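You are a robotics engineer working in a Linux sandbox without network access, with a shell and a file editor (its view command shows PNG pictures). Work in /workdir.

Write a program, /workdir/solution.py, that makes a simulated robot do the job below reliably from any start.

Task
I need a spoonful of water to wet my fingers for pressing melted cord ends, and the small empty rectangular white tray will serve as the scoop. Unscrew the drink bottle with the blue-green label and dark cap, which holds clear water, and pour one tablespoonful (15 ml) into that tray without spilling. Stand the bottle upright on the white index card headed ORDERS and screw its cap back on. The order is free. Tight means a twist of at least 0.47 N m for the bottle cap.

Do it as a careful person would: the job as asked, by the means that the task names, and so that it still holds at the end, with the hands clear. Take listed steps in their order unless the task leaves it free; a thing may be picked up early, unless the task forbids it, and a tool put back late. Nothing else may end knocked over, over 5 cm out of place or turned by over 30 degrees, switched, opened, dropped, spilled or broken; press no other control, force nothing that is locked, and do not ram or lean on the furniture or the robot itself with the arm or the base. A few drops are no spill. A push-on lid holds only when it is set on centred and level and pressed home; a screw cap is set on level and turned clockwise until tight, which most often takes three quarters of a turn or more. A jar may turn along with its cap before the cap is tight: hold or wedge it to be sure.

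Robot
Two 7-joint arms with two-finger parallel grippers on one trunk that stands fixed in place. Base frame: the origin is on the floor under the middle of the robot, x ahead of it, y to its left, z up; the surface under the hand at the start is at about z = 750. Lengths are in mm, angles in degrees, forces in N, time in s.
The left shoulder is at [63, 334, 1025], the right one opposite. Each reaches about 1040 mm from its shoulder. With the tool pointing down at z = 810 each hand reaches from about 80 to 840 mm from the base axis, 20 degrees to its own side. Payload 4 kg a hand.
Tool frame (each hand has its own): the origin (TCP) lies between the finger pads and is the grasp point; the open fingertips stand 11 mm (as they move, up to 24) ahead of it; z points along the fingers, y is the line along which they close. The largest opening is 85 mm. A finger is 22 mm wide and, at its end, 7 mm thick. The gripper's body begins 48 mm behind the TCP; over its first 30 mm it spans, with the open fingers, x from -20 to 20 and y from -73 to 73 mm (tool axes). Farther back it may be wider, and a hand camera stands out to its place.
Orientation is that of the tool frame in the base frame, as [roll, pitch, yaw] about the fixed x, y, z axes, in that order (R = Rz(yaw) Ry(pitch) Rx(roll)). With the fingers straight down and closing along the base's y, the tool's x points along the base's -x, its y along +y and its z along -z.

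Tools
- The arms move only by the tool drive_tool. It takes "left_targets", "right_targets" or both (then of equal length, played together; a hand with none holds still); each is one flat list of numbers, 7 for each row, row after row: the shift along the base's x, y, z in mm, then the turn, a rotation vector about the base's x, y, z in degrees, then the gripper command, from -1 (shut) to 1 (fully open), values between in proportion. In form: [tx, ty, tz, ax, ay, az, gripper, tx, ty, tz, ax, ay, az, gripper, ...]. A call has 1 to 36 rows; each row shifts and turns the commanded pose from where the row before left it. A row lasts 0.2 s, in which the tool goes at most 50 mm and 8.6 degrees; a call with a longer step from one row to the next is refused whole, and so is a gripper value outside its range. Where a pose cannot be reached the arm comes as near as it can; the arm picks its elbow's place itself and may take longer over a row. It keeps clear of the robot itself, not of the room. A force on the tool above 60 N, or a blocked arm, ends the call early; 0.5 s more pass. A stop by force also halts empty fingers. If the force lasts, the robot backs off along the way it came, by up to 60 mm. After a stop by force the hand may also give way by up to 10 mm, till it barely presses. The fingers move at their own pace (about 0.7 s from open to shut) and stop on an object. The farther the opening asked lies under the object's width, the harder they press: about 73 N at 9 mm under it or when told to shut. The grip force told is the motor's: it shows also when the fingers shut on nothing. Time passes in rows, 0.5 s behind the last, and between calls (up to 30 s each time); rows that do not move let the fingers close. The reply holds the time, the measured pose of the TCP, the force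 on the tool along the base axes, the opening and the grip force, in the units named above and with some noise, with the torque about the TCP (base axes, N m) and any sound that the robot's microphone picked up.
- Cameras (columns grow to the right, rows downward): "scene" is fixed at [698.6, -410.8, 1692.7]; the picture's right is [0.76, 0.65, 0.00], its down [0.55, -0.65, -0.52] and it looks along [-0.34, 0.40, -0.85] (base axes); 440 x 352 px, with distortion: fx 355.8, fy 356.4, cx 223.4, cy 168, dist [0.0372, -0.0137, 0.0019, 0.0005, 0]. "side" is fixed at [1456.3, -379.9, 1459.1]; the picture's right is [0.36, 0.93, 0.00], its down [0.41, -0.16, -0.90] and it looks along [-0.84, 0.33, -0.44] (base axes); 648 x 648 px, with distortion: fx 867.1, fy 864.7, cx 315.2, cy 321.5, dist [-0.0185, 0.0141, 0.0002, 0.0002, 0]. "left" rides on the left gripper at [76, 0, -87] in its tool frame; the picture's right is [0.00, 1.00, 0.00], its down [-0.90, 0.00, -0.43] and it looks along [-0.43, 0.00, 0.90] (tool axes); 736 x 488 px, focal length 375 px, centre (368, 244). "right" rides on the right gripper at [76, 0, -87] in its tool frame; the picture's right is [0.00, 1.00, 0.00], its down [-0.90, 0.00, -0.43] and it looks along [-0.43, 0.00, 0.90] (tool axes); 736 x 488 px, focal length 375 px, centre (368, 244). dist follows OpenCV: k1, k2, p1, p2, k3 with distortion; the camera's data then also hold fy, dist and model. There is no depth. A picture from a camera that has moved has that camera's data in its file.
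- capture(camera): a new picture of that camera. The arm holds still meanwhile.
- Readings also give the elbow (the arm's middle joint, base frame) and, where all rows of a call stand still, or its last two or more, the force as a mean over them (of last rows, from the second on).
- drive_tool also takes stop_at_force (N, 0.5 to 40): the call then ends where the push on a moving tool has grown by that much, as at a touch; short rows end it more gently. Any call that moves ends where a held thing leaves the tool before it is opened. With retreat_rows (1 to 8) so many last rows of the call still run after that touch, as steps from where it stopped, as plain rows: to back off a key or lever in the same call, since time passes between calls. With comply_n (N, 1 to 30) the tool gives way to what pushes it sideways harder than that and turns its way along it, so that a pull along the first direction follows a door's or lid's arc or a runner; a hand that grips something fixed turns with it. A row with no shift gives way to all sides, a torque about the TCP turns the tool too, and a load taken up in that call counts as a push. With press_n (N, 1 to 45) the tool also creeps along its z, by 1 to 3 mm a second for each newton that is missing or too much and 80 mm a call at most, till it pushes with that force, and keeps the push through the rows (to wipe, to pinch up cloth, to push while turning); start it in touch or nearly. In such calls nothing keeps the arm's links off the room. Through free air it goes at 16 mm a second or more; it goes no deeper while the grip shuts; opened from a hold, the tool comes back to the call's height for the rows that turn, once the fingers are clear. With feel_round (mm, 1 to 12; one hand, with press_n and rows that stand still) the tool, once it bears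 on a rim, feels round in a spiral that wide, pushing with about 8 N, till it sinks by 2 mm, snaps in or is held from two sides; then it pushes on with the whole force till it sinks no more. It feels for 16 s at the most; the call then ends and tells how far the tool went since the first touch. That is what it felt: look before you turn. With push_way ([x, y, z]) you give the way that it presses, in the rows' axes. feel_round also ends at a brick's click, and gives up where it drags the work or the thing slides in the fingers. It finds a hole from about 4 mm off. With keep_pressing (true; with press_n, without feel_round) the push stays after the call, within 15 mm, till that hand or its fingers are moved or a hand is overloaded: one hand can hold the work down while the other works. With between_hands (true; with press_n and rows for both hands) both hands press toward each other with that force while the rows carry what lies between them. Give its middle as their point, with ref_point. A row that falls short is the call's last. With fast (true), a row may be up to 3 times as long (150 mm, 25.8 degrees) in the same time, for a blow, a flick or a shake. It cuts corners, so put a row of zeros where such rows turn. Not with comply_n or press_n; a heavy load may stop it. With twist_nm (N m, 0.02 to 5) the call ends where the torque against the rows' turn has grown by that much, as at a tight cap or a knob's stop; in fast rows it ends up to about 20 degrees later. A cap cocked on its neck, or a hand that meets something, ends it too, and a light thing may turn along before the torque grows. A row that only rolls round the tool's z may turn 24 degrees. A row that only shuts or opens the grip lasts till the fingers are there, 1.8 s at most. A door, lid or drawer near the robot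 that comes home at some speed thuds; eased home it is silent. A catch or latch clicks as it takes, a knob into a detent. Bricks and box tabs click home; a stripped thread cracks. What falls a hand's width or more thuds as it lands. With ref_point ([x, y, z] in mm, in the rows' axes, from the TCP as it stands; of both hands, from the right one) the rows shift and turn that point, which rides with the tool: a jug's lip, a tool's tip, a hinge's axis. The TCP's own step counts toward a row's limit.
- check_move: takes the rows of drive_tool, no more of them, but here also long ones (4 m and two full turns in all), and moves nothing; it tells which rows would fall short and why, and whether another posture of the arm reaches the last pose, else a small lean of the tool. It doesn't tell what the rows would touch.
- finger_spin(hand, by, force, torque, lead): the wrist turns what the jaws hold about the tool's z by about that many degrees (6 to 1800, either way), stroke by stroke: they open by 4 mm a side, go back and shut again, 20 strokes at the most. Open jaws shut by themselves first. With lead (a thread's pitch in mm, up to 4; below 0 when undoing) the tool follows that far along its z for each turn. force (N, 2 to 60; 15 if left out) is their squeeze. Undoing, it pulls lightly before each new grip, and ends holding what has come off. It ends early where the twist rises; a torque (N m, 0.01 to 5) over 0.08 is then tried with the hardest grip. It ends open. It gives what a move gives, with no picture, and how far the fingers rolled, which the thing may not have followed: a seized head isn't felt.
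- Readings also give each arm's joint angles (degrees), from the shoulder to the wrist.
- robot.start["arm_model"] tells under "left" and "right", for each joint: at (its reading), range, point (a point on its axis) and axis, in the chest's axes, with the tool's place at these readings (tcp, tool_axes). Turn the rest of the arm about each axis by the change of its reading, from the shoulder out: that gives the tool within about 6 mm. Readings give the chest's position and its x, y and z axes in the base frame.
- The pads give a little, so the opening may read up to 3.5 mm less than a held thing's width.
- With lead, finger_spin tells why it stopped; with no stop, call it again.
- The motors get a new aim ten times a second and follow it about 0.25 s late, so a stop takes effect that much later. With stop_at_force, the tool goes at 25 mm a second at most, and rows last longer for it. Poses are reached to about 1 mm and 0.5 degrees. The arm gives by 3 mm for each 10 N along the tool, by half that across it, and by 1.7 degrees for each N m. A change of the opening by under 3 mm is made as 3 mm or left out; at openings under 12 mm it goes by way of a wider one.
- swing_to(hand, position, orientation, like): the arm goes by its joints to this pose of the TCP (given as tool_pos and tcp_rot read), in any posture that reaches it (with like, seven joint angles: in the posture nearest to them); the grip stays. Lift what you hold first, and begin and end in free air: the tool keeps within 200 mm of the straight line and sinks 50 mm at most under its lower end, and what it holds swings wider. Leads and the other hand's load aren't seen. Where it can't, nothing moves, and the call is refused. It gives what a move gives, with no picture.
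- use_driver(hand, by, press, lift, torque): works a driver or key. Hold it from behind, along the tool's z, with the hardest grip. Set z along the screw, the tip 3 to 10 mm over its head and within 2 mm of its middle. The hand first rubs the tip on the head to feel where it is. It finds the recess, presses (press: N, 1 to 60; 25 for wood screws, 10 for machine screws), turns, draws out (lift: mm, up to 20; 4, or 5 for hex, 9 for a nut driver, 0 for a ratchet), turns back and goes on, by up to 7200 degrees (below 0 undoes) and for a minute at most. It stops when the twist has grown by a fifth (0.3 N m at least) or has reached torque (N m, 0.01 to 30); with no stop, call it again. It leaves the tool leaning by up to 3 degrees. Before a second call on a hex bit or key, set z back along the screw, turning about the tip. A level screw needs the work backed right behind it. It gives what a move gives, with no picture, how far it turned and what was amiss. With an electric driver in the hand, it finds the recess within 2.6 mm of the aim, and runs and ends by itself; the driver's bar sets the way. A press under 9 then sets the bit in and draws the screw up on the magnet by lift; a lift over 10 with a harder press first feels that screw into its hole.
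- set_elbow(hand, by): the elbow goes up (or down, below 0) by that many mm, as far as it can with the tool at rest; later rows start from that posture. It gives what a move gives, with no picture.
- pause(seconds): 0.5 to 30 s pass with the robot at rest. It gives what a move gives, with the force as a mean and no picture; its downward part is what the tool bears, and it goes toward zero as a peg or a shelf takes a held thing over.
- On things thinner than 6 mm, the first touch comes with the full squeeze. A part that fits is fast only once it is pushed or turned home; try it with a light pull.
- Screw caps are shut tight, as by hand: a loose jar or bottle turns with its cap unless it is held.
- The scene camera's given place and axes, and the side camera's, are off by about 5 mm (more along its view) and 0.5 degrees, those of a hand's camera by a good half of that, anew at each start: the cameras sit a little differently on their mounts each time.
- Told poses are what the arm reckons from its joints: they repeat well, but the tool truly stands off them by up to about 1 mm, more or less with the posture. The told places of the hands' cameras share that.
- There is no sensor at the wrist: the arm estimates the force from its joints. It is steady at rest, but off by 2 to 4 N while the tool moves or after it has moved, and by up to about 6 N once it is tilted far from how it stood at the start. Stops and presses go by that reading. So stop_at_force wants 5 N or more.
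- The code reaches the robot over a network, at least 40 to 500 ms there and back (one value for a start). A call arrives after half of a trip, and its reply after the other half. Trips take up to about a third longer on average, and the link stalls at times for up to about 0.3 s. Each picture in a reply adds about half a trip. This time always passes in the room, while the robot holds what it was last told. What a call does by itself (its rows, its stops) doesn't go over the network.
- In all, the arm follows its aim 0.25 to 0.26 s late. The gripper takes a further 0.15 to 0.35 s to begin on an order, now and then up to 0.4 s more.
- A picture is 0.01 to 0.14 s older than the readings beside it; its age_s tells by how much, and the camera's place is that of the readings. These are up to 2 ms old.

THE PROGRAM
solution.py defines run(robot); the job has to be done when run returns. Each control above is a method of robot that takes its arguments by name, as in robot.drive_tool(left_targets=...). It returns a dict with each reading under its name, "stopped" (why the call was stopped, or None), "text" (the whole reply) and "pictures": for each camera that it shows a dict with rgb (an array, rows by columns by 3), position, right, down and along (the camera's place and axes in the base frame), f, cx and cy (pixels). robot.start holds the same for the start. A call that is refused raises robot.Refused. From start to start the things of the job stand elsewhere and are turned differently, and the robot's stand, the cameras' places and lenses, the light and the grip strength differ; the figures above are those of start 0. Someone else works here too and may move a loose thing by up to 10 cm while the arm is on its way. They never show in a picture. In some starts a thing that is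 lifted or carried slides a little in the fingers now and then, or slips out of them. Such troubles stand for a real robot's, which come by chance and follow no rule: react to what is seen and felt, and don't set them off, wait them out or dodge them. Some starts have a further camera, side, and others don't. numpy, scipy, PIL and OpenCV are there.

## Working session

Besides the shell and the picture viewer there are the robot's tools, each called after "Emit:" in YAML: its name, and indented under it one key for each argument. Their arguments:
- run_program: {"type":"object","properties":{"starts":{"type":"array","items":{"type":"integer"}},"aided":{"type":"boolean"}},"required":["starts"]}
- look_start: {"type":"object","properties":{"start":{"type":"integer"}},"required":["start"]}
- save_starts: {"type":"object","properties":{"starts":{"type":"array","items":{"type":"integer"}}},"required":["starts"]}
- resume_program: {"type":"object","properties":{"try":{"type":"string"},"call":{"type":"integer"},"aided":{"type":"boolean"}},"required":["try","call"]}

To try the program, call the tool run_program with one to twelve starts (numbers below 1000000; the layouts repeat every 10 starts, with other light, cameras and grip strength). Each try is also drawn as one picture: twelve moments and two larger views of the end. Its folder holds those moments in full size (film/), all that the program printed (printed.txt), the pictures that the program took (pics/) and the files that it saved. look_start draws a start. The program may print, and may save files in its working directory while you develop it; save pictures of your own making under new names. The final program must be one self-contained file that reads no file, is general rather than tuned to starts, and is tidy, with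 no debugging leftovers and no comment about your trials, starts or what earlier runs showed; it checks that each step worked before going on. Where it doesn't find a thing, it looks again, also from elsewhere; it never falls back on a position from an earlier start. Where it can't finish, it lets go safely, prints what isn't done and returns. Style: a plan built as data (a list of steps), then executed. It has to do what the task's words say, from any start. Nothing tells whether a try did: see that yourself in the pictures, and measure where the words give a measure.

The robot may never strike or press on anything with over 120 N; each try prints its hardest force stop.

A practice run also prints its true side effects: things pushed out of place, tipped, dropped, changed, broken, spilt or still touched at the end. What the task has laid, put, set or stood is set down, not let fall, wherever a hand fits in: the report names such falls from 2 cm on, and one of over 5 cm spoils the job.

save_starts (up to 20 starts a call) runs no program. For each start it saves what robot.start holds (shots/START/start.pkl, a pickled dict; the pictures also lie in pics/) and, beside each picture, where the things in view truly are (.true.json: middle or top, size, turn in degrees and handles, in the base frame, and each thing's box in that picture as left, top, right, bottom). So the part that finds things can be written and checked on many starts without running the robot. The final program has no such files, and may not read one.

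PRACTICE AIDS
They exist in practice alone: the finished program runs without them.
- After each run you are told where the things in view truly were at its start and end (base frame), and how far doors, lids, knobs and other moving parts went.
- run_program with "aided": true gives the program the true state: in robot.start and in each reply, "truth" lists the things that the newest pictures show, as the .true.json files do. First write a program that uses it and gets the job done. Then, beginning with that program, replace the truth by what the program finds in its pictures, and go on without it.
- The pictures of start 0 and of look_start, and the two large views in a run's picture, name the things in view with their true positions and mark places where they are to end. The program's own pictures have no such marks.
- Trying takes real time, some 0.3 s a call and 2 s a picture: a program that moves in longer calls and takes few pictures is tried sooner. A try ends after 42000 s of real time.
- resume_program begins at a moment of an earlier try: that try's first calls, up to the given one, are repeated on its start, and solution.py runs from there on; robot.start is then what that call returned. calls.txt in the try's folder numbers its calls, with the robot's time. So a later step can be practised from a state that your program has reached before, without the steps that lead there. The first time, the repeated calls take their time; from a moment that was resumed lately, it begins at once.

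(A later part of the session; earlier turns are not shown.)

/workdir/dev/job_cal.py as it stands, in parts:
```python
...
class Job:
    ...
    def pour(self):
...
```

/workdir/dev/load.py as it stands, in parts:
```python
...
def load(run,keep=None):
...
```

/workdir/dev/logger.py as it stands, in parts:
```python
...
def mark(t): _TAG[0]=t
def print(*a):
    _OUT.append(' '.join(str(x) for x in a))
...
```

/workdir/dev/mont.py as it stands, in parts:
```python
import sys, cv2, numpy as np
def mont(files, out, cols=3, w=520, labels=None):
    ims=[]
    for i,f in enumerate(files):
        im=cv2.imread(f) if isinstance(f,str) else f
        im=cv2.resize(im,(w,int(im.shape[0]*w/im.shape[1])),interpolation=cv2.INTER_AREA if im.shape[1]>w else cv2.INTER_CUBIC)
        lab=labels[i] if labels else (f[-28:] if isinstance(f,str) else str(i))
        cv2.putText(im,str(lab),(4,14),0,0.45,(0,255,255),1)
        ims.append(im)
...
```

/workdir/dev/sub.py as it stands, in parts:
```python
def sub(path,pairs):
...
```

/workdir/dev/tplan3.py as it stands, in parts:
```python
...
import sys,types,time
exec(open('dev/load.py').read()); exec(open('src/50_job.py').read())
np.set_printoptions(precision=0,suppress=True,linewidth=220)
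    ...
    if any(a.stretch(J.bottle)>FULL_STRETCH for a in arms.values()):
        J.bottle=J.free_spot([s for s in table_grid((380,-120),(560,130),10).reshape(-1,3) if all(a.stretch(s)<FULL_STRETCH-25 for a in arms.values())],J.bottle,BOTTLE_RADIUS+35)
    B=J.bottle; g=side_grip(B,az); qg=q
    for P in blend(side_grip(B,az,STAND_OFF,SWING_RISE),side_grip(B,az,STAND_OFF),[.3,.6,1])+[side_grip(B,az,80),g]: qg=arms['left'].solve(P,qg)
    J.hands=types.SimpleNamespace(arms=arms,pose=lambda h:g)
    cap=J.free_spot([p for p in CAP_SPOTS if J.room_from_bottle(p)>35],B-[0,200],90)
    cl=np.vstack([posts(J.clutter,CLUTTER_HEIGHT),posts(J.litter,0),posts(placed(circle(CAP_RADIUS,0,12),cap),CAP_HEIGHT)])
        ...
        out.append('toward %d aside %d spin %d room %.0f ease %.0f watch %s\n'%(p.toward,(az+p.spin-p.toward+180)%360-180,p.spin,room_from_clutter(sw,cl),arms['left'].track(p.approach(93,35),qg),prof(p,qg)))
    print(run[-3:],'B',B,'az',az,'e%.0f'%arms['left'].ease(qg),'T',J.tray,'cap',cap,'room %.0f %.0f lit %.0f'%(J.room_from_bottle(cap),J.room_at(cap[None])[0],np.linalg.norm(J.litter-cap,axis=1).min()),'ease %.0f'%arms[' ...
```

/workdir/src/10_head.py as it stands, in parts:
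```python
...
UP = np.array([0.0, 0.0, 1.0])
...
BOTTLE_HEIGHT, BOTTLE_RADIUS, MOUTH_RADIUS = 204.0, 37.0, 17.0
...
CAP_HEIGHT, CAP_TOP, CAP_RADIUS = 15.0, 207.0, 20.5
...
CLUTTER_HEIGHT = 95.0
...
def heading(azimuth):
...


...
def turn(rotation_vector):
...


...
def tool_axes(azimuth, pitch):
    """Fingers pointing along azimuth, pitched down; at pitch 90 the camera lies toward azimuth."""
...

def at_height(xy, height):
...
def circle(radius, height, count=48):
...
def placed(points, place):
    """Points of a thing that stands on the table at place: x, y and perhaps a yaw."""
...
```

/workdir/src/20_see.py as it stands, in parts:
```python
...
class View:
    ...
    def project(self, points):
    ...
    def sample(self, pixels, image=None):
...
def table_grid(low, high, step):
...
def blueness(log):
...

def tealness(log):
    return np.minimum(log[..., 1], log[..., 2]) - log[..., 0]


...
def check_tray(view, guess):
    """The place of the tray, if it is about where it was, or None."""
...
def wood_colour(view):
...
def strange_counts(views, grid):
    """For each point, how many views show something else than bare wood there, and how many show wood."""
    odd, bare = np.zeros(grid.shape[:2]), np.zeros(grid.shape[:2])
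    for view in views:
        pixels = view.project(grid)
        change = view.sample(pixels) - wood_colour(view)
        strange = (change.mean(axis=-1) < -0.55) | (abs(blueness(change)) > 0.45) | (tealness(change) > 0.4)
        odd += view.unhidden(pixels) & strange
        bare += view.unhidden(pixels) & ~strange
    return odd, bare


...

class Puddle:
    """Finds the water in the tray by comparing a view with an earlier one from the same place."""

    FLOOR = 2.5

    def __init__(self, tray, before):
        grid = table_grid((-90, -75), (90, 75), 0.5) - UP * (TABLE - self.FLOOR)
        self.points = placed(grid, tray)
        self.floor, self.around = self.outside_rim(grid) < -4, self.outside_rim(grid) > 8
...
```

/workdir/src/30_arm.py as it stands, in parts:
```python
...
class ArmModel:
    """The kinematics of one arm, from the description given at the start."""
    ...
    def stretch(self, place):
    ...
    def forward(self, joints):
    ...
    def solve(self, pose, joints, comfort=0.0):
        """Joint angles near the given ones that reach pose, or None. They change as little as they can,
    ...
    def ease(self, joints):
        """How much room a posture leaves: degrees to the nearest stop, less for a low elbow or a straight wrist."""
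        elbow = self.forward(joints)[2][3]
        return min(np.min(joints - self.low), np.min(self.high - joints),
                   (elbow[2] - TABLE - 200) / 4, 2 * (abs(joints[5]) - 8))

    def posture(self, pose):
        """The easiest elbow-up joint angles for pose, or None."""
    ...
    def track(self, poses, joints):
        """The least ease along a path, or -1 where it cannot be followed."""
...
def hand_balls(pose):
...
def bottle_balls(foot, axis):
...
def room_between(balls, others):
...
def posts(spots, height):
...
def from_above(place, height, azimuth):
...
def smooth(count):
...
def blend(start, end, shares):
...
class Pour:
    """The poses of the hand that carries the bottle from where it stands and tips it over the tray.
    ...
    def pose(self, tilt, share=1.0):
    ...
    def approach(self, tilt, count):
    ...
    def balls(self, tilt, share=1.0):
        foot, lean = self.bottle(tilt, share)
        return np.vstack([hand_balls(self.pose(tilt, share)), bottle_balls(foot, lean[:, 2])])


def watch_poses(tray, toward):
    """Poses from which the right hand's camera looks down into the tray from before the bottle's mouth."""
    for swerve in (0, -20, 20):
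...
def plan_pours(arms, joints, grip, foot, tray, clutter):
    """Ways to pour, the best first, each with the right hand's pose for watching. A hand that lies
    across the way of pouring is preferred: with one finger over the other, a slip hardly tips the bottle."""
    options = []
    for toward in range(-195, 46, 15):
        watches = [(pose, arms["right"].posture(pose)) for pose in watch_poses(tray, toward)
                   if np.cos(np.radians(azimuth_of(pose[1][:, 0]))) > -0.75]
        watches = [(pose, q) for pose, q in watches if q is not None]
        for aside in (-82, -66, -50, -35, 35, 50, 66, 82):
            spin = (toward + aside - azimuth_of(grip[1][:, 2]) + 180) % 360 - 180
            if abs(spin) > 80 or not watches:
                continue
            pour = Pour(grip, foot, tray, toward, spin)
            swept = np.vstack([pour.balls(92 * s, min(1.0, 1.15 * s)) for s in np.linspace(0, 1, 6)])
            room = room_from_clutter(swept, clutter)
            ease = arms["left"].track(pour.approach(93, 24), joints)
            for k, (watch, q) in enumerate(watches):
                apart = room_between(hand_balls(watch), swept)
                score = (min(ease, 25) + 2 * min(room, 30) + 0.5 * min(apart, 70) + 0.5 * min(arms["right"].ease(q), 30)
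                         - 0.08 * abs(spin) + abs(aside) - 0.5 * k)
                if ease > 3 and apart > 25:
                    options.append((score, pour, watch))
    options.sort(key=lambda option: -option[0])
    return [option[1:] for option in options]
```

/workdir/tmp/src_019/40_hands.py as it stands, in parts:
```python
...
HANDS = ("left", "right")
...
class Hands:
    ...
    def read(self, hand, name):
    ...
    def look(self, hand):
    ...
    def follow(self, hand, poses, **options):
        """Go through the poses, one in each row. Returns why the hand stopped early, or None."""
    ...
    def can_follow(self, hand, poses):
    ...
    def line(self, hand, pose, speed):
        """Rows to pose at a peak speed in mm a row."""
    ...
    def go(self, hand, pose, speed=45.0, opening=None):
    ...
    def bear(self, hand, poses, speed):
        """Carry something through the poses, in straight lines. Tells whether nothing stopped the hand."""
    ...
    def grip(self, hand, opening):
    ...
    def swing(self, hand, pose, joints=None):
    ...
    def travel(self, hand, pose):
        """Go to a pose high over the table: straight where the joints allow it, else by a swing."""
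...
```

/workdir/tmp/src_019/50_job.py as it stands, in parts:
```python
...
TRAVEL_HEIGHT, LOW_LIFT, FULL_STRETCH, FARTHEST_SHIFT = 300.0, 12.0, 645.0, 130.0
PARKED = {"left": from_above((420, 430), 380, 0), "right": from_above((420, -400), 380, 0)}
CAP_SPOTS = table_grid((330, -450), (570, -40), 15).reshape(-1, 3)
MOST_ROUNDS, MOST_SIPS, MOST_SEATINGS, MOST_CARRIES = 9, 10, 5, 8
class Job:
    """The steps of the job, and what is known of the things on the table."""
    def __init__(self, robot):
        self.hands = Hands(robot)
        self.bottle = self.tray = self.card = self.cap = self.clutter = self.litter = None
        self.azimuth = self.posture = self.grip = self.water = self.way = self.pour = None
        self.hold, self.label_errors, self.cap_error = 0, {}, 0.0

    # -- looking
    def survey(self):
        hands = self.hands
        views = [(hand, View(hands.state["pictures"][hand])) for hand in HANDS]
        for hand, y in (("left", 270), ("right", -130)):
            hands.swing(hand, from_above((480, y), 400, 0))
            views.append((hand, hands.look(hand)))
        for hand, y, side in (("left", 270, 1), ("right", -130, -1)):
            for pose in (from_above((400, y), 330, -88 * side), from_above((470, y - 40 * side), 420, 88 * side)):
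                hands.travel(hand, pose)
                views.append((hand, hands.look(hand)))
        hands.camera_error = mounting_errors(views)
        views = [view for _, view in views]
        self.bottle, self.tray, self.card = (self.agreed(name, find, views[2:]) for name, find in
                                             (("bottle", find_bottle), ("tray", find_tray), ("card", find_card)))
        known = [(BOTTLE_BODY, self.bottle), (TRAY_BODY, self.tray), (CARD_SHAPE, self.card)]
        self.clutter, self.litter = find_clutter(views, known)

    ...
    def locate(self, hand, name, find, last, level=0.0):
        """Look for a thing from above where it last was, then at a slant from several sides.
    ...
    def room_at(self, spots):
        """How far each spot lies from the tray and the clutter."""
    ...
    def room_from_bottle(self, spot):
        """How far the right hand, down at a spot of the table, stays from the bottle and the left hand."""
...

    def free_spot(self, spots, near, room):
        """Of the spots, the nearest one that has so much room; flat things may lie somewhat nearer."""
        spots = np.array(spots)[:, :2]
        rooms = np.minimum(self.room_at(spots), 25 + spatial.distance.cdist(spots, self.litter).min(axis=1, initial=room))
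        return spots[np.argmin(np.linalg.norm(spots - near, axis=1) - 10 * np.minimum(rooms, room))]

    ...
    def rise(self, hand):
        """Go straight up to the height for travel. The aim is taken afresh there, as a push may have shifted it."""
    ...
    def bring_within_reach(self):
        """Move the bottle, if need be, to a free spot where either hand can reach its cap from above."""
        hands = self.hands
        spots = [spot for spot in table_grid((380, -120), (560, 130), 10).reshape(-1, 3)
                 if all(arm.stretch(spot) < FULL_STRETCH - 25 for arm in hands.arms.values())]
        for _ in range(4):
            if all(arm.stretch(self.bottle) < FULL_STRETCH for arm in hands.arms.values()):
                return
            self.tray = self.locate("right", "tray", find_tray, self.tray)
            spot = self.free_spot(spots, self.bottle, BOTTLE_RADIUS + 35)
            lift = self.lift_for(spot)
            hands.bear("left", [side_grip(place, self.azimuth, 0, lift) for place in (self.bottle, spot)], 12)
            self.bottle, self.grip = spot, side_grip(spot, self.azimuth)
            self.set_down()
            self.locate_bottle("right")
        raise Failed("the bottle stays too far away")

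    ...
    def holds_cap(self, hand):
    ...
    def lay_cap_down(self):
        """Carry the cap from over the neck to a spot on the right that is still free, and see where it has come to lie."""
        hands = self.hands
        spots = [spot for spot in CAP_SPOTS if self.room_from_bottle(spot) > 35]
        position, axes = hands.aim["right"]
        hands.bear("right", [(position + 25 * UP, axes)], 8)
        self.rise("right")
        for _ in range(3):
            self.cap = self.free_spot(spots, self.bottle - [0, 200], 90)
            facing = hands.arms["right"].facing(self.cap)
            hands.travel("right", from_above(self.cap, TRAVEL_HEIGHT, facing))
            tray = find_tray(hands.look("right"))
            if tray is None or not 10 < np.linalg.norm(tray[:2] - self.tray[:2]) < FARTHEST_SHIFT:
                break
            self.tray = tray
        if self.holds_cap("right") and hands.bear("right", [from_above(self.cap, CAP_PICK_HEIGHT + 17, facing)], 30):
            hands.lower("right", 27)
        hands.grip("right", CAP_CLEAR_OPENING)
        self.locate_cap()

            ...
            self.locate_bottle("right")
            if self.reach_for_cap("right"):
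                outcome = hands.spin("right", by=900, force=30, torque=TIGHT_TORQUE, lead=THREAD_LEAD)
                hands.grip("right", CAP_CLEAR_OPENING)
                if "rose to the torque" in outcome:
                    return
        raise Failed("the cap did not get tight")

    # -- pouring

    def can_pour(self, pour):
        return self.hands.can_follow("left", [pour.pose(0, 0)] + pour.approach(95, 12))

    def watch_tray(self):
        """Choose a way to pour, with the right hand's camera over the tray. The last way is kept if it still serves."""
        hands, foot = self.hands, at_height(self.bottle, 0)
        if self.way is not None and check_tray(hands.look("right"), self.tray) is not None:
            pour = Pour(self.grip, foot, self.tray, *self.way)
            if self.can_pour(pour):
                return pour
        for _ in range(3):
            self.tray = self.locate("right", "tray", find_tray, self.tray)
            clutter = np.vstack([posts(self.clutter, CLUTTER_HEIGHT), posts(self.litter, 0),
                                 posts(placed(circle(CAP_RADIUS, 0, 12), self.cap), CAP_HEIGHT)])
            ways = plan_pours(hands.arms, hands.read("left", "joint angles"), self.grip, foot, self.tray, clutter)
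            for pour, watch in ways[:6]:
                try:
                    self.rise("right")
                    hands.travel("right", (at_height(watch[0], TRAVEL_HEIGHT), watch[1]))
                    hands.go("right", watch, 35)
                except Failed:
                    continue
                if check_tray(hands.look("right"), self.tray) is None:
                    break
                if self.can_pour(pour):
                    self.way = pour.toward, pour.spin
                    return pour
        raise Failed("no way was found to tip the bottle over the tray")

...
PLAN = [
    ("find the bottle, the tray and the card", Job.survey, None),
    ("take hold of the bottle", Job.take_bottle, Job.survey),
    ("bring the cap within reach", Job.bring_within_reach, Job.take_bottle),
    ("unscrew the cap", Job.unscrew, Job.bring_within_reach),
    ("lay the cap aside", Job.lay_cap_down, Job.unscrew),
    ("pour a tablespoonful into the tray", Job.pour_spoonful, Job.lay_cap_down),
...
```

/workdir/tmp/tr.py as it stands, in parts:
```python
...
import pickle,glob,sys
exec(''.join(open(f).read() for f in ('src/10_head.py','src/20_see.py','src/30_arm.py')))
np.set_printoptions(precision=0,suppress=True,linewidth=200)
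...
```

```bash
cd /workdir; python3 - <<'E'
exec(open('dev/load.py').read())
C=pickle.load(open('runs/019_start120/calls.pkl','rb'))
last=None
for n,name,k,o in C:
    T=[t for t in o.get('truth',[]) if 'offcut' in t['name'] and t['centre'][1]<0]
    T=[{a:b for a,b in t.items() if a!='box'} for t in T]
    if T and T!=last: print(n,str(T)[:300]); last=T
L=load('019_start120',lambda p:p['n'] in (192,195,199,7,8,9,10,11,12))
mont([p['rgb'][...,::-1].copy() for p in L],'tmp/a.png',3,600,['%d %s'%(p['n'],p['cam']) for p in L])
E
```

```text
54 [{'name': 'paracord offcut', 'centre': [571.0, -506.0, 752.0], 'corners': [[595.0, -630.0, 752.0], [575.0, -380.0, 752.0], [575.0, -380.0, 752.0], [595.0, -630.0, 752.0]], 'top_z': 752.0}]
56 [{'name': 'paracord offcut', 'centre': [571.0, -506.0, 752.0], 'corners': [[595.0, -630.0, 752.0], [578.0, -381.0, 752.0], [578.0, -381.0, 752.0], [595.0, -630.0, 752.0]], 'top_z': 752.0}]
198 [{'name': 'paracord offcut', 'centre': [572.0, -498.0, 752.0], 'corners': [[592.0, -623.0, 752.0], [580.0, -373.0, 753.0], [580.0, -373.0, 753.0], [592.0, -623.0, 752.0]], 'top_z': 753.0}]
221 [{'name': 'paracord offcut', 'centre': [571.0, -497.0, 752.0], 'corners': [[592.0, -622.0, 752.0], [577.0, -371.0, 752.0], [577.0, -371.0, 752.0], [592.0, -622.0, 752.0]], 'top_z': 752.0}]
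```

View /workdir/tmp/a.png

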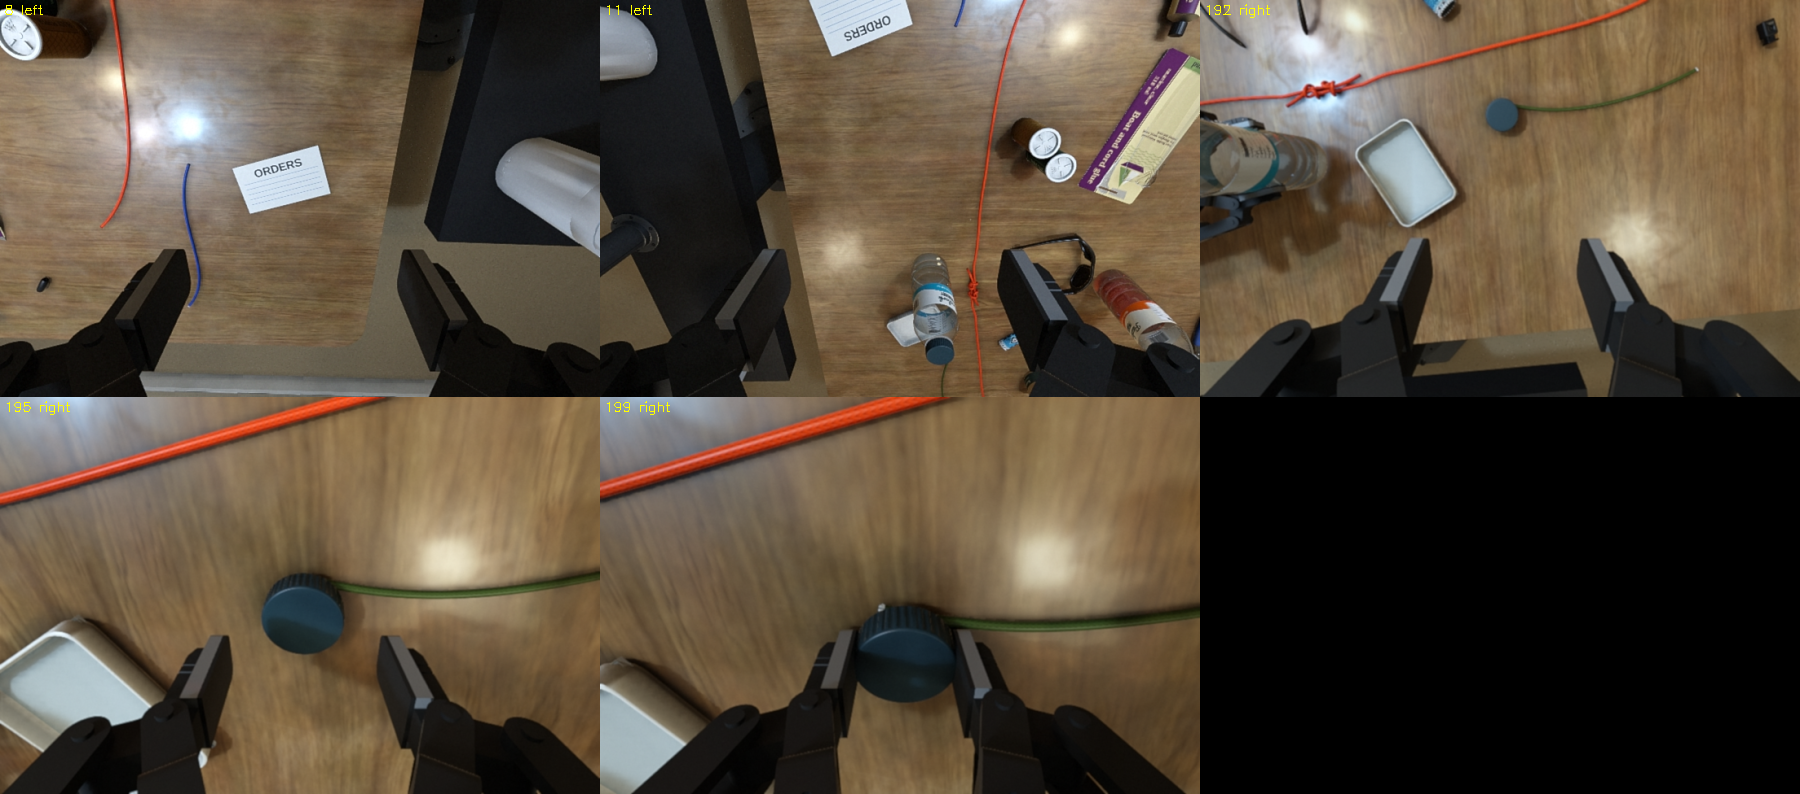

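```bash
cd /workdir; cat > tmp/bare.py <<'E'
exec(open('dev/load.py').read())
ims=[];labs=[]
for run in sys.argv[1:]:
    L=load(run); p=[p for p in L if p['tag']=='lay_cap_down' and p['cam']=='right'][0]; v=p['v']
    spot=p['pose']['right'][0][:2]
    grid=table_grid(spot-110,spot+110,1.0)+UP*3; px=v.project(grid)
    change=v.sample(px)-wood_colour(v)
    old=(change.mean(axis=-1) < -0.55) | (abs(blueness(change)) > 0.45) | (tealness(change) > 0.4)
    g=abs(change[...,1]-change[...,0])>0.22
    im=v.sample(px,v.rgb)[...,::-1].astype(np.uint8).copy(); m=im.copy(); m[g]=(0,255,0); m[old]=(255,0,255)
    cv2.circle(m,(110,110),55,(255,255,255)); ims.append(np.hstack([im,m])); labs.append(run[-3:])
mont(ims,'tmp/a.png',4,440,labs)
E
python3 tmp/bare.py $(cd runs; ls -d 019_*)
```

```text
(no output)
```

View /workdir/tmp/a.png

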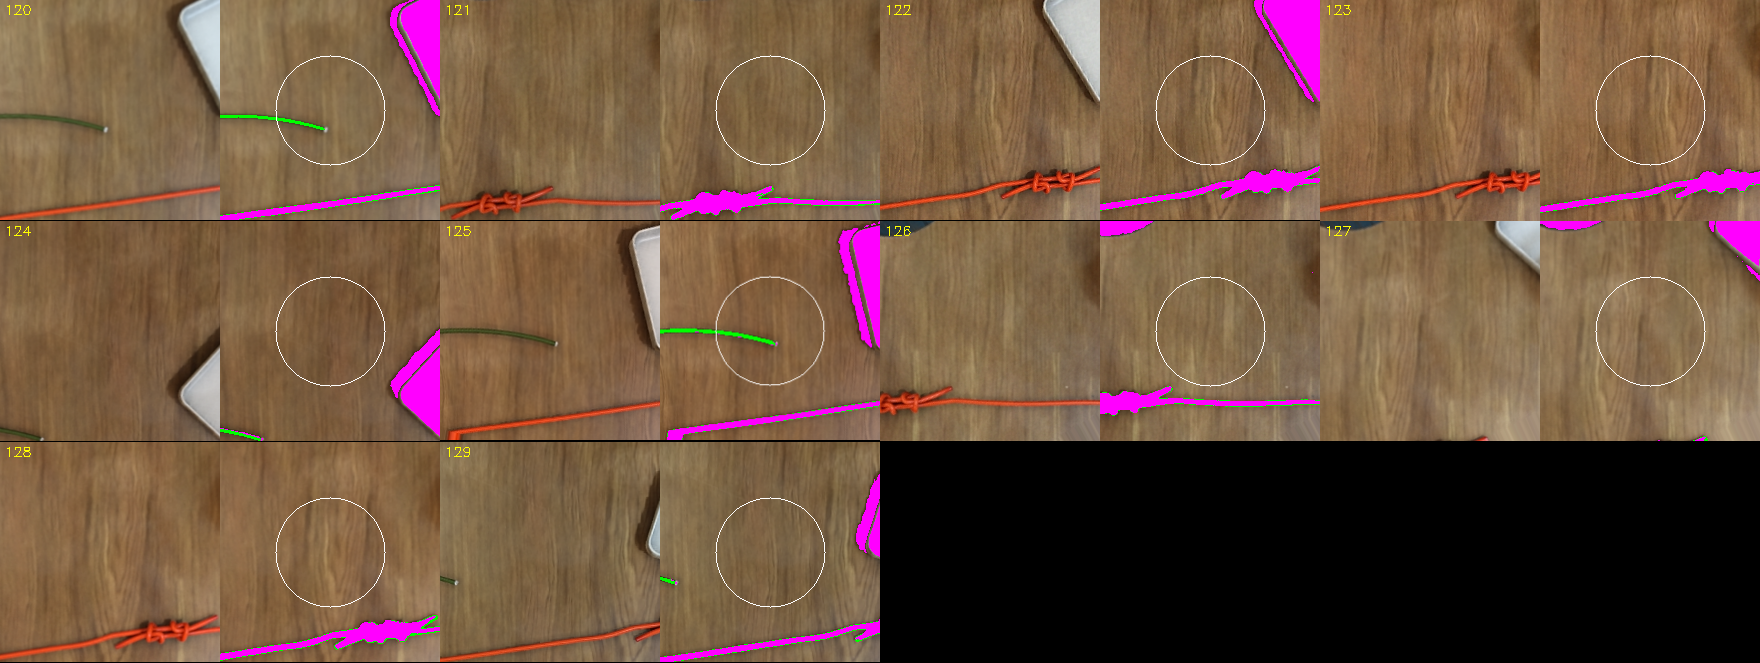

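```bash
cd /workdir; python3 - <<'E'
exec(open('dev/sub.py').read())
sub('src/20_see.py',[('''        strange = (change.mean(axis=-1) < -0.55) | (abs(blueness(change)) > 0.45) | (tealness(change) > 0.4)
''','''        strange = (change.mean(axis=-1) < -0.55) | (abs(blueness(change)) > 0.45) | (abs(greenness(change)) > 0.24)
'''),
('''def tealness(log):
    return np.minimum(log[..., 1], log[..., 2]) - log[..., 0]
''','''def greenness(log):
    return log[..., 1] - log[..., 0]


def tealness(log):
    return np.minimum(greenness(log), blueness(log))
'''),
('''class Puddle:''','''def litter_near(view, spot, within):
    """The points round a spot where the view shows something else than bare wood."""
    grid = table_grid(spot - within, spot + within, 2.0)
    odd = strange_counts([view], grid + UP * 3)[0] > 0
    return grid[odd][:, :2]


class Puddle:'''),
])
sub('src/50_job.py',[
('''    def free_spot(self, spots, near, room):
        """Of the spots, the nearest one that has so much room; flat things may lie somewhat nearer."""
        spots = np.array(spots)[:, :2]
        rooms = np.minimum(self.room_at(spots), 25 + spatial.distance.cdist(spots, self.litter).min(axis=1, initial=room))
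''','''    def free_spot(self, spots, near, room, litter):
        """Of the spots, the nearest one that has so much room; flat litter may lie somewhat nearer."""
        spots = np.array(spots)[:, :2]
        rooms = np.minimum(self.room_at(spots), 25 + spatial.distance.cdist(spots, litter).min(axis=1, initial=room))
'''),
('''self.free_spot(spots, self.bottle, BOTTLE_RADIUS + 35)''','''self.free_spot(spots, self.bottle, BOTTLE_RADIUS + 35, self.litter)'''),
(('''        """Carry the cap from over the neck to a spot''','''        if self.holds_cap("right") and hands.bear("right", [from_above(self.cap, CAP_PICK'''),
'''        """Carry the cap from over the neck to a spot on the right that is seen to be bare, and see where it comes to lie."""
        hands, litter = self.hands, self.litter
        spots = [spot for spot in CAP_SPOTS if self.room_from_bottle(spot) > 35]
        position, axes = hands.aim["right"]
        hands.bear("right", [(position + 25 * UP, axes)], 8)
        self.rise("right")
        for _ in range(4):
            self.cap = self.free_spot(spots, self.bottle - [40, 200], 90, litter)
            facing = hands.arms["right"].facing(self.cap)
            hands.travel("right", from_above(self.cap, TRAVEL_HEIGHT, facing))
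            view = hands.look("right")
            if len(litter_near(view, self.cap, 46)) < 4:
                break
            litter = np.vstack([litter, litter_near(view, self.cap, 100)])
'''),
('''        return self.hands.can_follow("left", [pour.pose(0, 0)] + pour.approach(95, 12))
''','''        hands = self.hands
        return (hands.arms["left"].track(pour.approach(95, 24), hands.read("left", "joint angles")) > 0
                and hands.can_follow("left", [pour.pose(0, 0)] + pour.approach(95, 12)))
'''),
])
sub('src/30_arm.py',[('2 * (abs(joints[5]) - 8))','2 * (abs(joints[5]) - 15))')])
sub('dev/tplan3.py',[('BOTTLE_RADIUS+35)','BOTTLE_RADIUS+35,J.litter)'),('B-[0,200],90)','B-[40,200],90,J.litter)'),
("'T',J.tray,","'nclut',len(J.clutter),len(J.litter),'T',J.tray,")])
E
python3 dev/tplan3.py $(cd runs; ls -d 019_* 018_* 017_*) | grep -v '^$' | paste - - - | sed 's/watch q0 \[[^]]*\]//; s/T \[[^]]*\]//' | cut -c1-230
```

```text
100 B [521. -89.] az -80 e40 nclut 1534 893  cap [ 435. -390.] room 208 91 lit 130 ease 22 	 toward 0 aside -82 spin -2 room 30 ease 38  min|q6| 49 min elbow 369 stop 38	 181 1.9s
101 B [520.  51.] az -80 e36 nclut 1413 926  cap [ 480. -150.] room 99 90 lit 124 ease 40 	 toward -165 aside 82 spin -3 room 30 ease 20  min|q6| 65 min elbow 403 stop 20	 150 1.9s
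102 B [501.  56.] az -80 e33 nclut 1220 1021  cap [ 495. -210.] room 163 93 lit 68 ease 39 	 toward -30 aside -82 spin -32 room 30 ease 31  min|q6| 62 min elbow 416 stop 31	 193 1.9s
103 B [491. -18.] az -80 e31 nclut 1219 1025  cap [ 450. -225.] room 112 94 lit 119 ease 28 	 toward -135 aside 50 spin -5 room 26 ease 17  min|q6| 24 min elbow 424 stop 17	 111 2.0s
104 B [532. -56.] az -80 e40 nclut 1458 984  cap [ 450. -345.] room 197 90 lit 151 ease 24 	 toward 0 aside -82 spin -2 room 30 ease 38  min|q6| 52 min elbow 377 stop 38	 183 1.8s
105 B [ 511. -102.] az -80 e38 nclut 1366 1061  cap [ 450. -450.] room 249 95 lit 72 ease 29 	 toward 0 aside -82 spin -2 room 30 ease 36  min|q6| 43 min elbow 345 stop 37	 173 1.9s
106 B [495. 128.] az -70 e25 nclut 1291 970  cap [450. -75.] room 94 111 lit 103 ease 43 	 toward -195 aside 82 spin -43 room 13 ease 23  min|q6| 52 min elbow 379 stop 23	 86 1.7s
107 B [500. 100.] az -70 e24 nclut 1475 836  cap [ 465. -105.] room 98 94 lit 103 ease 42 	 toward -180 aside 82 spin -28 room 30 ease 22  min|q6| 61 min elbow 401 stop 22	 121 1.8s
108 B [541. -49.] az -80 e42 nclut 1435 1113  cap [ 495. -255.] room 111 105 lit 113 ease 37 	 toward -180 aside 82 spin -18 room 29 ease 37  min|q6| 66 min elbow 418 stop 37	 180 1.9s
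109 B [495.  21.] az -80 e32 nclut 1406 1029  cap [ 435. -270.] room 196 90 lit 143 ease 22 	 toward -15 aside -82 spin -17 room 30 ease 30  min|q6| 60 min elbow 410 stop 30	 199 1.9s
110 B [523. -91.] az -80 e40 nclut 1506 914  cap [ 480. -405.] room 212 98 lit 83 ease 33 	 toward 0 aside -82 spin -2 room 30 ease 38  min|q6| 49 min elbow 369 stop 38	 181 1.9s
111 B [521.  49.] az -80 e37 nclut 1278 1327  cap [ 480. -150.] room 97 89 lit 124 ease 40 	 toward -165 aside 82 spin -3 room 30 ease 20  min|q6| 65 min elbow 403 stop 20	 150 2.0s
112 B [501.  56.] az -80 e33 nclut 1412 1019  cap [ 495. -210.] room 163 92 lit 71 ease 39 	 toward -150 aside 82 spin 12 room 30 ease 17  min|q6| 62 min elbow 409 stop 17	 193 2.1s
113 B [489. -19.] az -80 e31 nclut 1340 979  cap [ 450. -225.] room 111 98 lit 115 ease 28 	 toward -90 aside -35 spin -45 room 34 ease 20  min|q6| 42 min elbow 424 stop 20	 114 2.1s
114 B [531. -56.] az -80 e40 nclut 1374 1146  cap [ 450. -345.] room 197 90 lit 148 ease 24 	 toward 0 aside -82 spin -2 room 30 ease 38  min|q6| 52 min elbow 377 stop 38	 183 2.0s
115 B [ 512. -101.] az -80 e39 nclut 1221 1027  cap [ 450. -450.] room 250 95 lit 69 ease 29 	 toward 0 aside -82 spin -2 room 30 ease 36  min|q6| 43 min elbow 346 stop 37	 174 2.0s
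116 B [496. 128.] az -70 e25 nclut 1357 912  cap [450. -75.] room 93 111 lit 103 ease 43 	 toward -195 aside 82 spin -43 room 13 ease 23  min|q6| 52 min elbow 380 stop 23	 86 1.8s
117 B [500. 100.] az -70 e24 nclut 1470 890  cap [ 465. -105.] room 98 93 lit 103 ease 42 	 toward -180 aside 82 spin -28 room 30 ease 22  min|q6| 61 min elbow 401 stop 22	 121 1.9s
120 B [521. -92.] az -80 e40 nclut 1462 874  cap [ 480. -405.] room 211 96 lit 83 ease 33 	 toward 0 aside -82 spin -2 room 30 ease 38  min|q6| 49 min elbow 368 stop 38	 181 1.8s
121 B [519.  50.] az -80 e36 nclut 1470 997  cap [ 480. -150.] room 98 89 lit 124 ease 40 	 toward -165 aside 82 spin -3 room 30 ease 20  min|q6| 65 min elbow 403 stop 20	 155 1.9s
122 B [501.  57.] az -80 e33 nclut 1440 1077  cap [ 495. -210.] room 164 92 lit 71 ease 39 	 toward -45 aside -66 spin -31 room 39 ease 31  min|q6| 59 min elbow 425 stop 31	 193 2.0s
123 B [490. -18.] az -80 e31 nclut 1401 1025  cap [ 450. -225.] room 112 94 lit 119 ease 28 	 toward -135 aside 50 spin -5 room 26 ease 17  min|q6| 23 min elbow 424 stop 17	 114 2.1s
124 B [531. -56.] az -80 e40 nclut 1375 988  cap [ 420. -330.] room 194 99 lit 181 ease 17 	 toward 0 aside -82 spin -2 room 30 ease 38  min|q6| 52 min elbow 377 stop 38	 183 2.2s
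125 B [ 511. -101.] az -80 e38 nclut 1326 1055  cap [ 435. -450.] room 252 94 lit 79 ease 25 	 toward 0 aside -82 spin -2 room 30 ease 36  min|q6| 43 min elbow 345 stop 36	 173 2.1s
126 B [496. 129.] az -70 e25 nclut 1343 897  cap [450. -75.] room 95 111 lit 103 ease 43 	 toward -195 aside 82 spin -43 room 13 ease 23  min|q6| 52 min elbow 379 stop 23	 86 2.0s
127 B [500. 100.] az -70 e24 nclut 1509 885  cap [ 465. -105.] room 98 93 lit 103 ease 42 	 toward -180 aside 82 spin -28 room 30 ease 22  min|q6| 61 min elbow 401 stop 22	 121 2.0s
128 B [545. -48.] az -80 e42 nclut 1474 977  cap [ 510. -255.] room 109 114 lit 105 ease 40 	 toward -180 aside 82 spin -18 room 27 ease 38  min|q6| 66 min elbow 418 stop 38	 180 2.1s
129 B [494.  22.] az -80 e31 nclut 1398 1031  cap [ 435. -270.] room 196 90 lit 141 ease 22 	 toward -15 aside -82 spin -17 room 30 ease 30  min|q6| 60 min elbow 410 stop 30	 202 2.0s
```

```bash
cd /workdir; python3 - <<'E'
exec(open('dev/sub.py').read())
sub('src/30_arm.py',[
('''        return np.vstack([hand_balls(self.pose(tilt, share)), bottle_balls(foot, lean[:, 2])])
''','''        return np.vstack([hand_balls(self.pose(tilt, share)), bottle_balls(foot, lean[:, 2])])

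    def swept(self):
        return np.vstack([self.balls(92 * s, min(1.0, 1.15 * s)) for s in np.linspace(0, 1, 6)])
'''),
('''            swept = np.vstack([pour.balls(92 * s, min(1.0, 1.15 * s)) for s in np.linspace(0, 1, 6)])
''','''            swept = pour.swept()
'''),
])
sub('src/50_job.py',[
('''        self.hold, self.label_errors, self.cap_error = 0, {}, 0.0
''','''        self.hold, self.label_errors, self.cap_error, self.cap_spots = 0, {}, 0.0, CAP_SPOTS
'''),
('''spots = [spot for spot in CAP_SPOTS if self.room_from_bottle(spot) > 35]''','''spots = [spot for spot in self.cap_spots if self.room_from_bottle(spot) > 35]'''),
('''    # -- pouring

''','''    # -- pouring

    def ways_to_pour(self):
        hands = self.hands
        clutter = [posts(self.clutter, CLUTTER_HEIGHT), posts(self.litter, 0)]
        if self.cap is not None:
            clutter.append(posts(placed(circle(CAP_RADIUS, 0, 12), self.cap), CAP_HEIGHT))
        return plan_pours(hands.arms, hands.read("left", "joint angles"), self.grip,
                          at_height(self.bottle, 0), self.tray, np.vstack(clutter))

    def leave_room_to_pour(self):
        """Rule out the spots for the cap that lie under the best way to pour."""
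        for pour, _ in self.ways_to_pour()[:1]:
            swept = pour.swept()
            self.cap_spots = [spot for spot in CAP_SPOTS if room_between(np.array([[*spot, CAP_RADIUS]]), swept) > 36]

'''),
(('''            clutter = np.vstack([posts(self.clutter, CLUTTER_HEIGHT), posts(self.litter, 0),
''','''                try:
                    self.rise("right")'''),'''            for pour, watch in self.ways_to_pour()[:6]:
'''),
('''        hands, foot = self.hands, at_height(self.bottle, 0)
        if self.way is not None and check_tray(hands.look("right"), self.tray) is not None:
            pour = Pour(self.grip, foot, self.tray, *self.way)
''','''        hands = self.hands
        if self.way is not None and check_tray(hands.look("right"), self.tray) is not None:
            pour = Pour(self.grip, at_height(self.bottle, 0), self.tray, *self.way)
'''),
('''    ("unscrew the cap", Job.unscrew, Job.bring_within_reach),
''','''    ("leave room to pour", Job.leave_room_to_pour, Job.bring_within_reach),
    ("unscrew the cap", Job.unscrew, Job.bring_within_reach),
'''),
])
sub('dev/tplan3.py',[("J.hands=types.SimpleNamespace(arms=arms,pose=lambda h:g)","J.hands=types.SimpleNamespace(arms=arms,pose=lambda h:g,read=lambda h,n:qg); J.cap=None; J.grip=g; J.leave_room_to_pour()"),
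("for p in CAP_SPOTS if","for p in J.cap_spots if")])
E
python3 dev/tplan3.py $(cd runs; ls -d 019_* 018_*) | grep -v '^$' | paste - - - | sed 's/watch q0 \[[^]]*\]//; s/T \[[^]]*\]//' | cut -c1-230
```

```text
110 B [523. -91.] az -80 e40 nclut 1506 914  cap [ 480. -405.] room 212 98 lit 83 ease 33 	 toward 0 aside -82 spin -2 room 30 ease 38  min|q6| 49 min elbow 369 stop 38	 181 2.2s
111 B [521.  49.] az -80 e37 nclut 1278 1327  cap [ 480. -180.] room 129 100 lit 124 ease 38 	 toward -180 aside 82 spin -18 room 30 ease 31  min|q6| 64 min elbow 408 stop 31	 150 2.1s
112 B [501.  56.] az -80 e33 nclut 1412 1019  cap [ 495. -210.] room 163 92 lit 71 ease 39 	 toward -150 aside 82 spin 12 room 30 ease 17  min|q6| 62 min elbow 409 stop 17	 193 2.1s
113 B [489. -19.] az -80 e31 nclut 1340 979  cap [ 495. -330.] room 206 165 lit 91 ease 35 	 toward -180 aside 82 spin -18 room 30 ease 28  min|q6| 65 min elbow 414 stop 28	 114 2.1s
114 B [531. -56.] az -80 e40 nclut 1374 1146  cap [ 450. -345.] room 197 90 lit 148 ease 24 	 toward 0 aside -82 spin -2 room 30 ease 38  min|q6| 52 min elbow 377 stop 38	 183 1.9s
115 B [ 512. -101.] az -80 e39 nclut 1221 1027  cap [ 450. -450.] room 250 95 lit 69 ease 29 	 toward 0 aside -82 spin -2 room 30 ease 36  min|q6| 43 min elbow 346 stop 37	 174 1.9s
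116 B [496. 128.] az -70 e25 nclut 1357 912  cap [ 450. -135.] room 156 138 lit 101 ease 35 	 toward -195 aside 66 spin -59 room 33 ease 23  min|q6| 36 min elbow 411 stop 23	 86 1.9s
117 B [500. 100.] az -70 e24 nclut 1470 890  cap [ 465. -105.] room 98 93 lit 103 ease 42 	 toward -180 aside 82 spin -28 room 30 ease 22  min|q6| 61 min elbow 401 stop 22	 121 1.9s
120 B [521. -92.] az -80 e40 nclut 1462 874  cap [ 480. -405.] room 211 96 lit 83 ease 33 	 toward 0 aside -82 spin -2 room 30 ease 38  min|q6| 49 min elbow 368 stop 38	 181 2.0s
121 B [519.  50.] az -80 e36 nclut 1470 997  cap [ 480. -180.] room 130 100 lit 124 ease 38 	 toward -180 aside 82 spin -18 room 30 ease 31  min|q6| 64 min elbow 408 stop 31	 155 2.0s
122 B [501.  57.] az -80 e33 nclut 1440 1077  cap [ 495. -210.] room 164 92 lit 71 ease 39 	 toward -45 aside -66 spin -31 room 39 ease 31  min|q6| 59 min elbow 425 stop 31	 193 2.0s
123 B [490. -18.] az -80 e31 nclut 1401 1025  cap [ 450. -345.] room 224 128 lit 81 ease 24 	 toward -180 aside 82 spin -18 room 30 ease 28  min|q6| 64 min elbow 414 stop 28	 114 2.2s
124 B [531. -56.] az -80 e40 nclut 1375 988  cap [ 420. -330.] room 194 99 lit 181 ease 17 	 toward 0 aside -82 spin -2 room 30 ease 38  min|q6| 52 min elbow 377 stop 38	 183 2.0s
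125 B [ 511. -101.] az -80 e38 nclut 1326 1055  cap [ 435. -450.] room 252 94 lit 79 ease 25 	 toward 0 aside -82 spin -2 room 30 ease 36  min|q6| 43 min elbow 345 stop 36	 173 2.0s
126 B [496. 129.] az -70 e25 nclut 1343 897  cap [ 450. -135.] room 157 138 lit 103 ease 35 	 toward -195 aside 66 spin -59 room 34 ease 23  min|q6| 36 min elbow 411 stop 23	 86 1.9s
127 B [500. 100.] az -70 e24 nclut 1509 885  cap [ 465. -105.] room 98 93 lit 103 ease 42 	 toward -180 aside 82 spin -28 room 30 ease 22  min|q6| 61 min elbow 401 stop 22	 121 2.1s
128 B [545. -48.] az -80 e42 nclut 1474 977  cap [ 510. -270.] room 123 119 lit 110 ease 40 	 toward -180 aside 82 spin -18 room 30 ease 38  min|q6| 66 min elbow 418 stop 38	 180 2.1s
129 B [494.  22.] az -80 e31 nclut 1398 1031  cap [ 435. -270.] room 196 90 lit 141 ease 22 	 toward -15 aside -82 spin -17 room 30 ease 30  min|q6| 60 min elbow 410 stop 30	 202 2.2s
```

```bash
cd /workdir; python3 - <<'E'
exec(open('dev/load.py').read()); exec(open('src/50_job.py').read())
np.set_printoptions(precision=0,suppress=True,linewidth=220)
d0=pickle.load(open('shots/0/start.pkl','rb')); arms={h:ArmModel(d0['arm_model'][h],np.array(d0['chest position'])) for h in HANDS}
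A=arms['right']
for x in (330,360,390,420,450,500,555):
    row=[]
    for y in (-450,-350,-250,-150,-50):
        s=np.array([x,y]); f=A.facing(s); hi=from_above(s,300,f); q=A.posture(hi)
        Q=[q]
        for P in blend(hi,from_above(s,20,f),smooth(10)): Q.append(A.solve(P,Q[-1]))
        row.append('s%.0f q6 %.0f q4 %.0f e%.0f'%(A.stretch(s),Q[-1][5],Q[-1][3],A.ease(Q[-1])))
    print(x,' | '.join(row))
E
```

```text
330 s295 q6 14 q4 135 e-2 | s271 q6 11 q4 139 e-8 | s282 q6 12 q4 137 e-5 | s324 q6 18 q4 129 e6 | s389 q6 26 q4 117 e22
360 s323 q6 18 q4 130 e6 | s301 q6 15 q4 134 e-0 | s310 q6 16 q4 132 e2 | s350 q6 21 q4 125 e12 | s410 q6 29 q4 113 e27
390 s351 q6 21 q4 124 e13 | s331 q6 19 q4 128 e7 | s340 q6 20 q4 127 e10 | s376 q6 24 q4 120 e19 | s433 q6 31 q4 109 e33
420 s379 q6 25 q4 119 e20 | s361 q6 22 q4 123 e15 | s369 q6 23 q4 121 e17 | s402 q6 28 q4 115 e25 | s456 q6 34 q4 104 e38
450 s408 q6 28 q4 114 e27 | s391 q6 26 q4 117 e22 | s398 q6 27 q4 116 e24 | s430 q6 31 q4 110 e32 | s480 q6 37 q4 99 e44
500 s456 q6 34 q4 104 e38 | s440 q6 32 q4 107 e35 | s447 q6 33 q4 106 e36 | s475 q6 37 q4 100 e43 | s522 q6 43 q4 90 e55
555 s509 q6 41 q4 93 e52 | s495 q6 39 q4 96 e48 | s501 q6 40 q4 95 e50 | s527 q6 43 q4 89 e56 | s569 q6 49 q4 79 e66
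```

```bash
cd /workdir; sed -i 's/CAP_SPOTS = table_grid((330, -450)/CAP_SPOTS = table_grid((390, -450)/' src/50_job.py; cat > dev/cal.py <<'E'

def _dump(self):
  H=self.hands; mark('final')
  for attempt in range(3):
    t=self.tray=self.locate('right','tray',find_tray,self.tray); opts=[]
    for k in range(4):
        az=t[2]+90*k; d=(60 if k%2==0 else 42.5)-1
        for flip in (90,-90):
            P=(at_height(t,28)-d*heading(az),tool_axes(az+flip,90)); q=H.arms['right'].posture(P)
            if q is None: continue
            path=[(P[0]+UP*(25+110*s),turn(np.cross(UP,heading(az))*105*s)@P[1]) for s in smooth(24)]
            A=H.arms['right']; Q=[q]
            for p in path:
                if Q[-1] is not None: Q.append(A.solve(p,Q[-1]))
            if Q[-1] is None: continue
            Q=np.array(Q); e=min((Q-A.low).min(),(A.high-Q).min(),min(A.forward(x)[2][3][2]-950 for x in Q)/4,3*abs(Q[:,5]).min())
            opts.append((e-0.05*abs(q[6]),P,path,q))
    _,P,path,q=max(opts,key=lambda o:o[0])
    H.opening['right']=30; H.swing('right',(P[0]+UP*200,P[1]),H.arms['right'].solve((P[0]+UP*200,P[1]),q)); H.go('right',P,20); H.grip('right',0)
    r=H.follow('right',H.line('right',(P[0]+UP*25,P[1]),8)) or H.follow('right',path+[path[-1]]*12)
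    print('dump',r); mark('dumped'); H.look('right')
    if not r: return
    H.grip('right',40); self.rise('right')
PLAN.append(('dump',_dump,Job.unscrew))
E
dev/build.sh dev/cal.py dev/trace.py dev/logger.py
```

```text
(no output)
```

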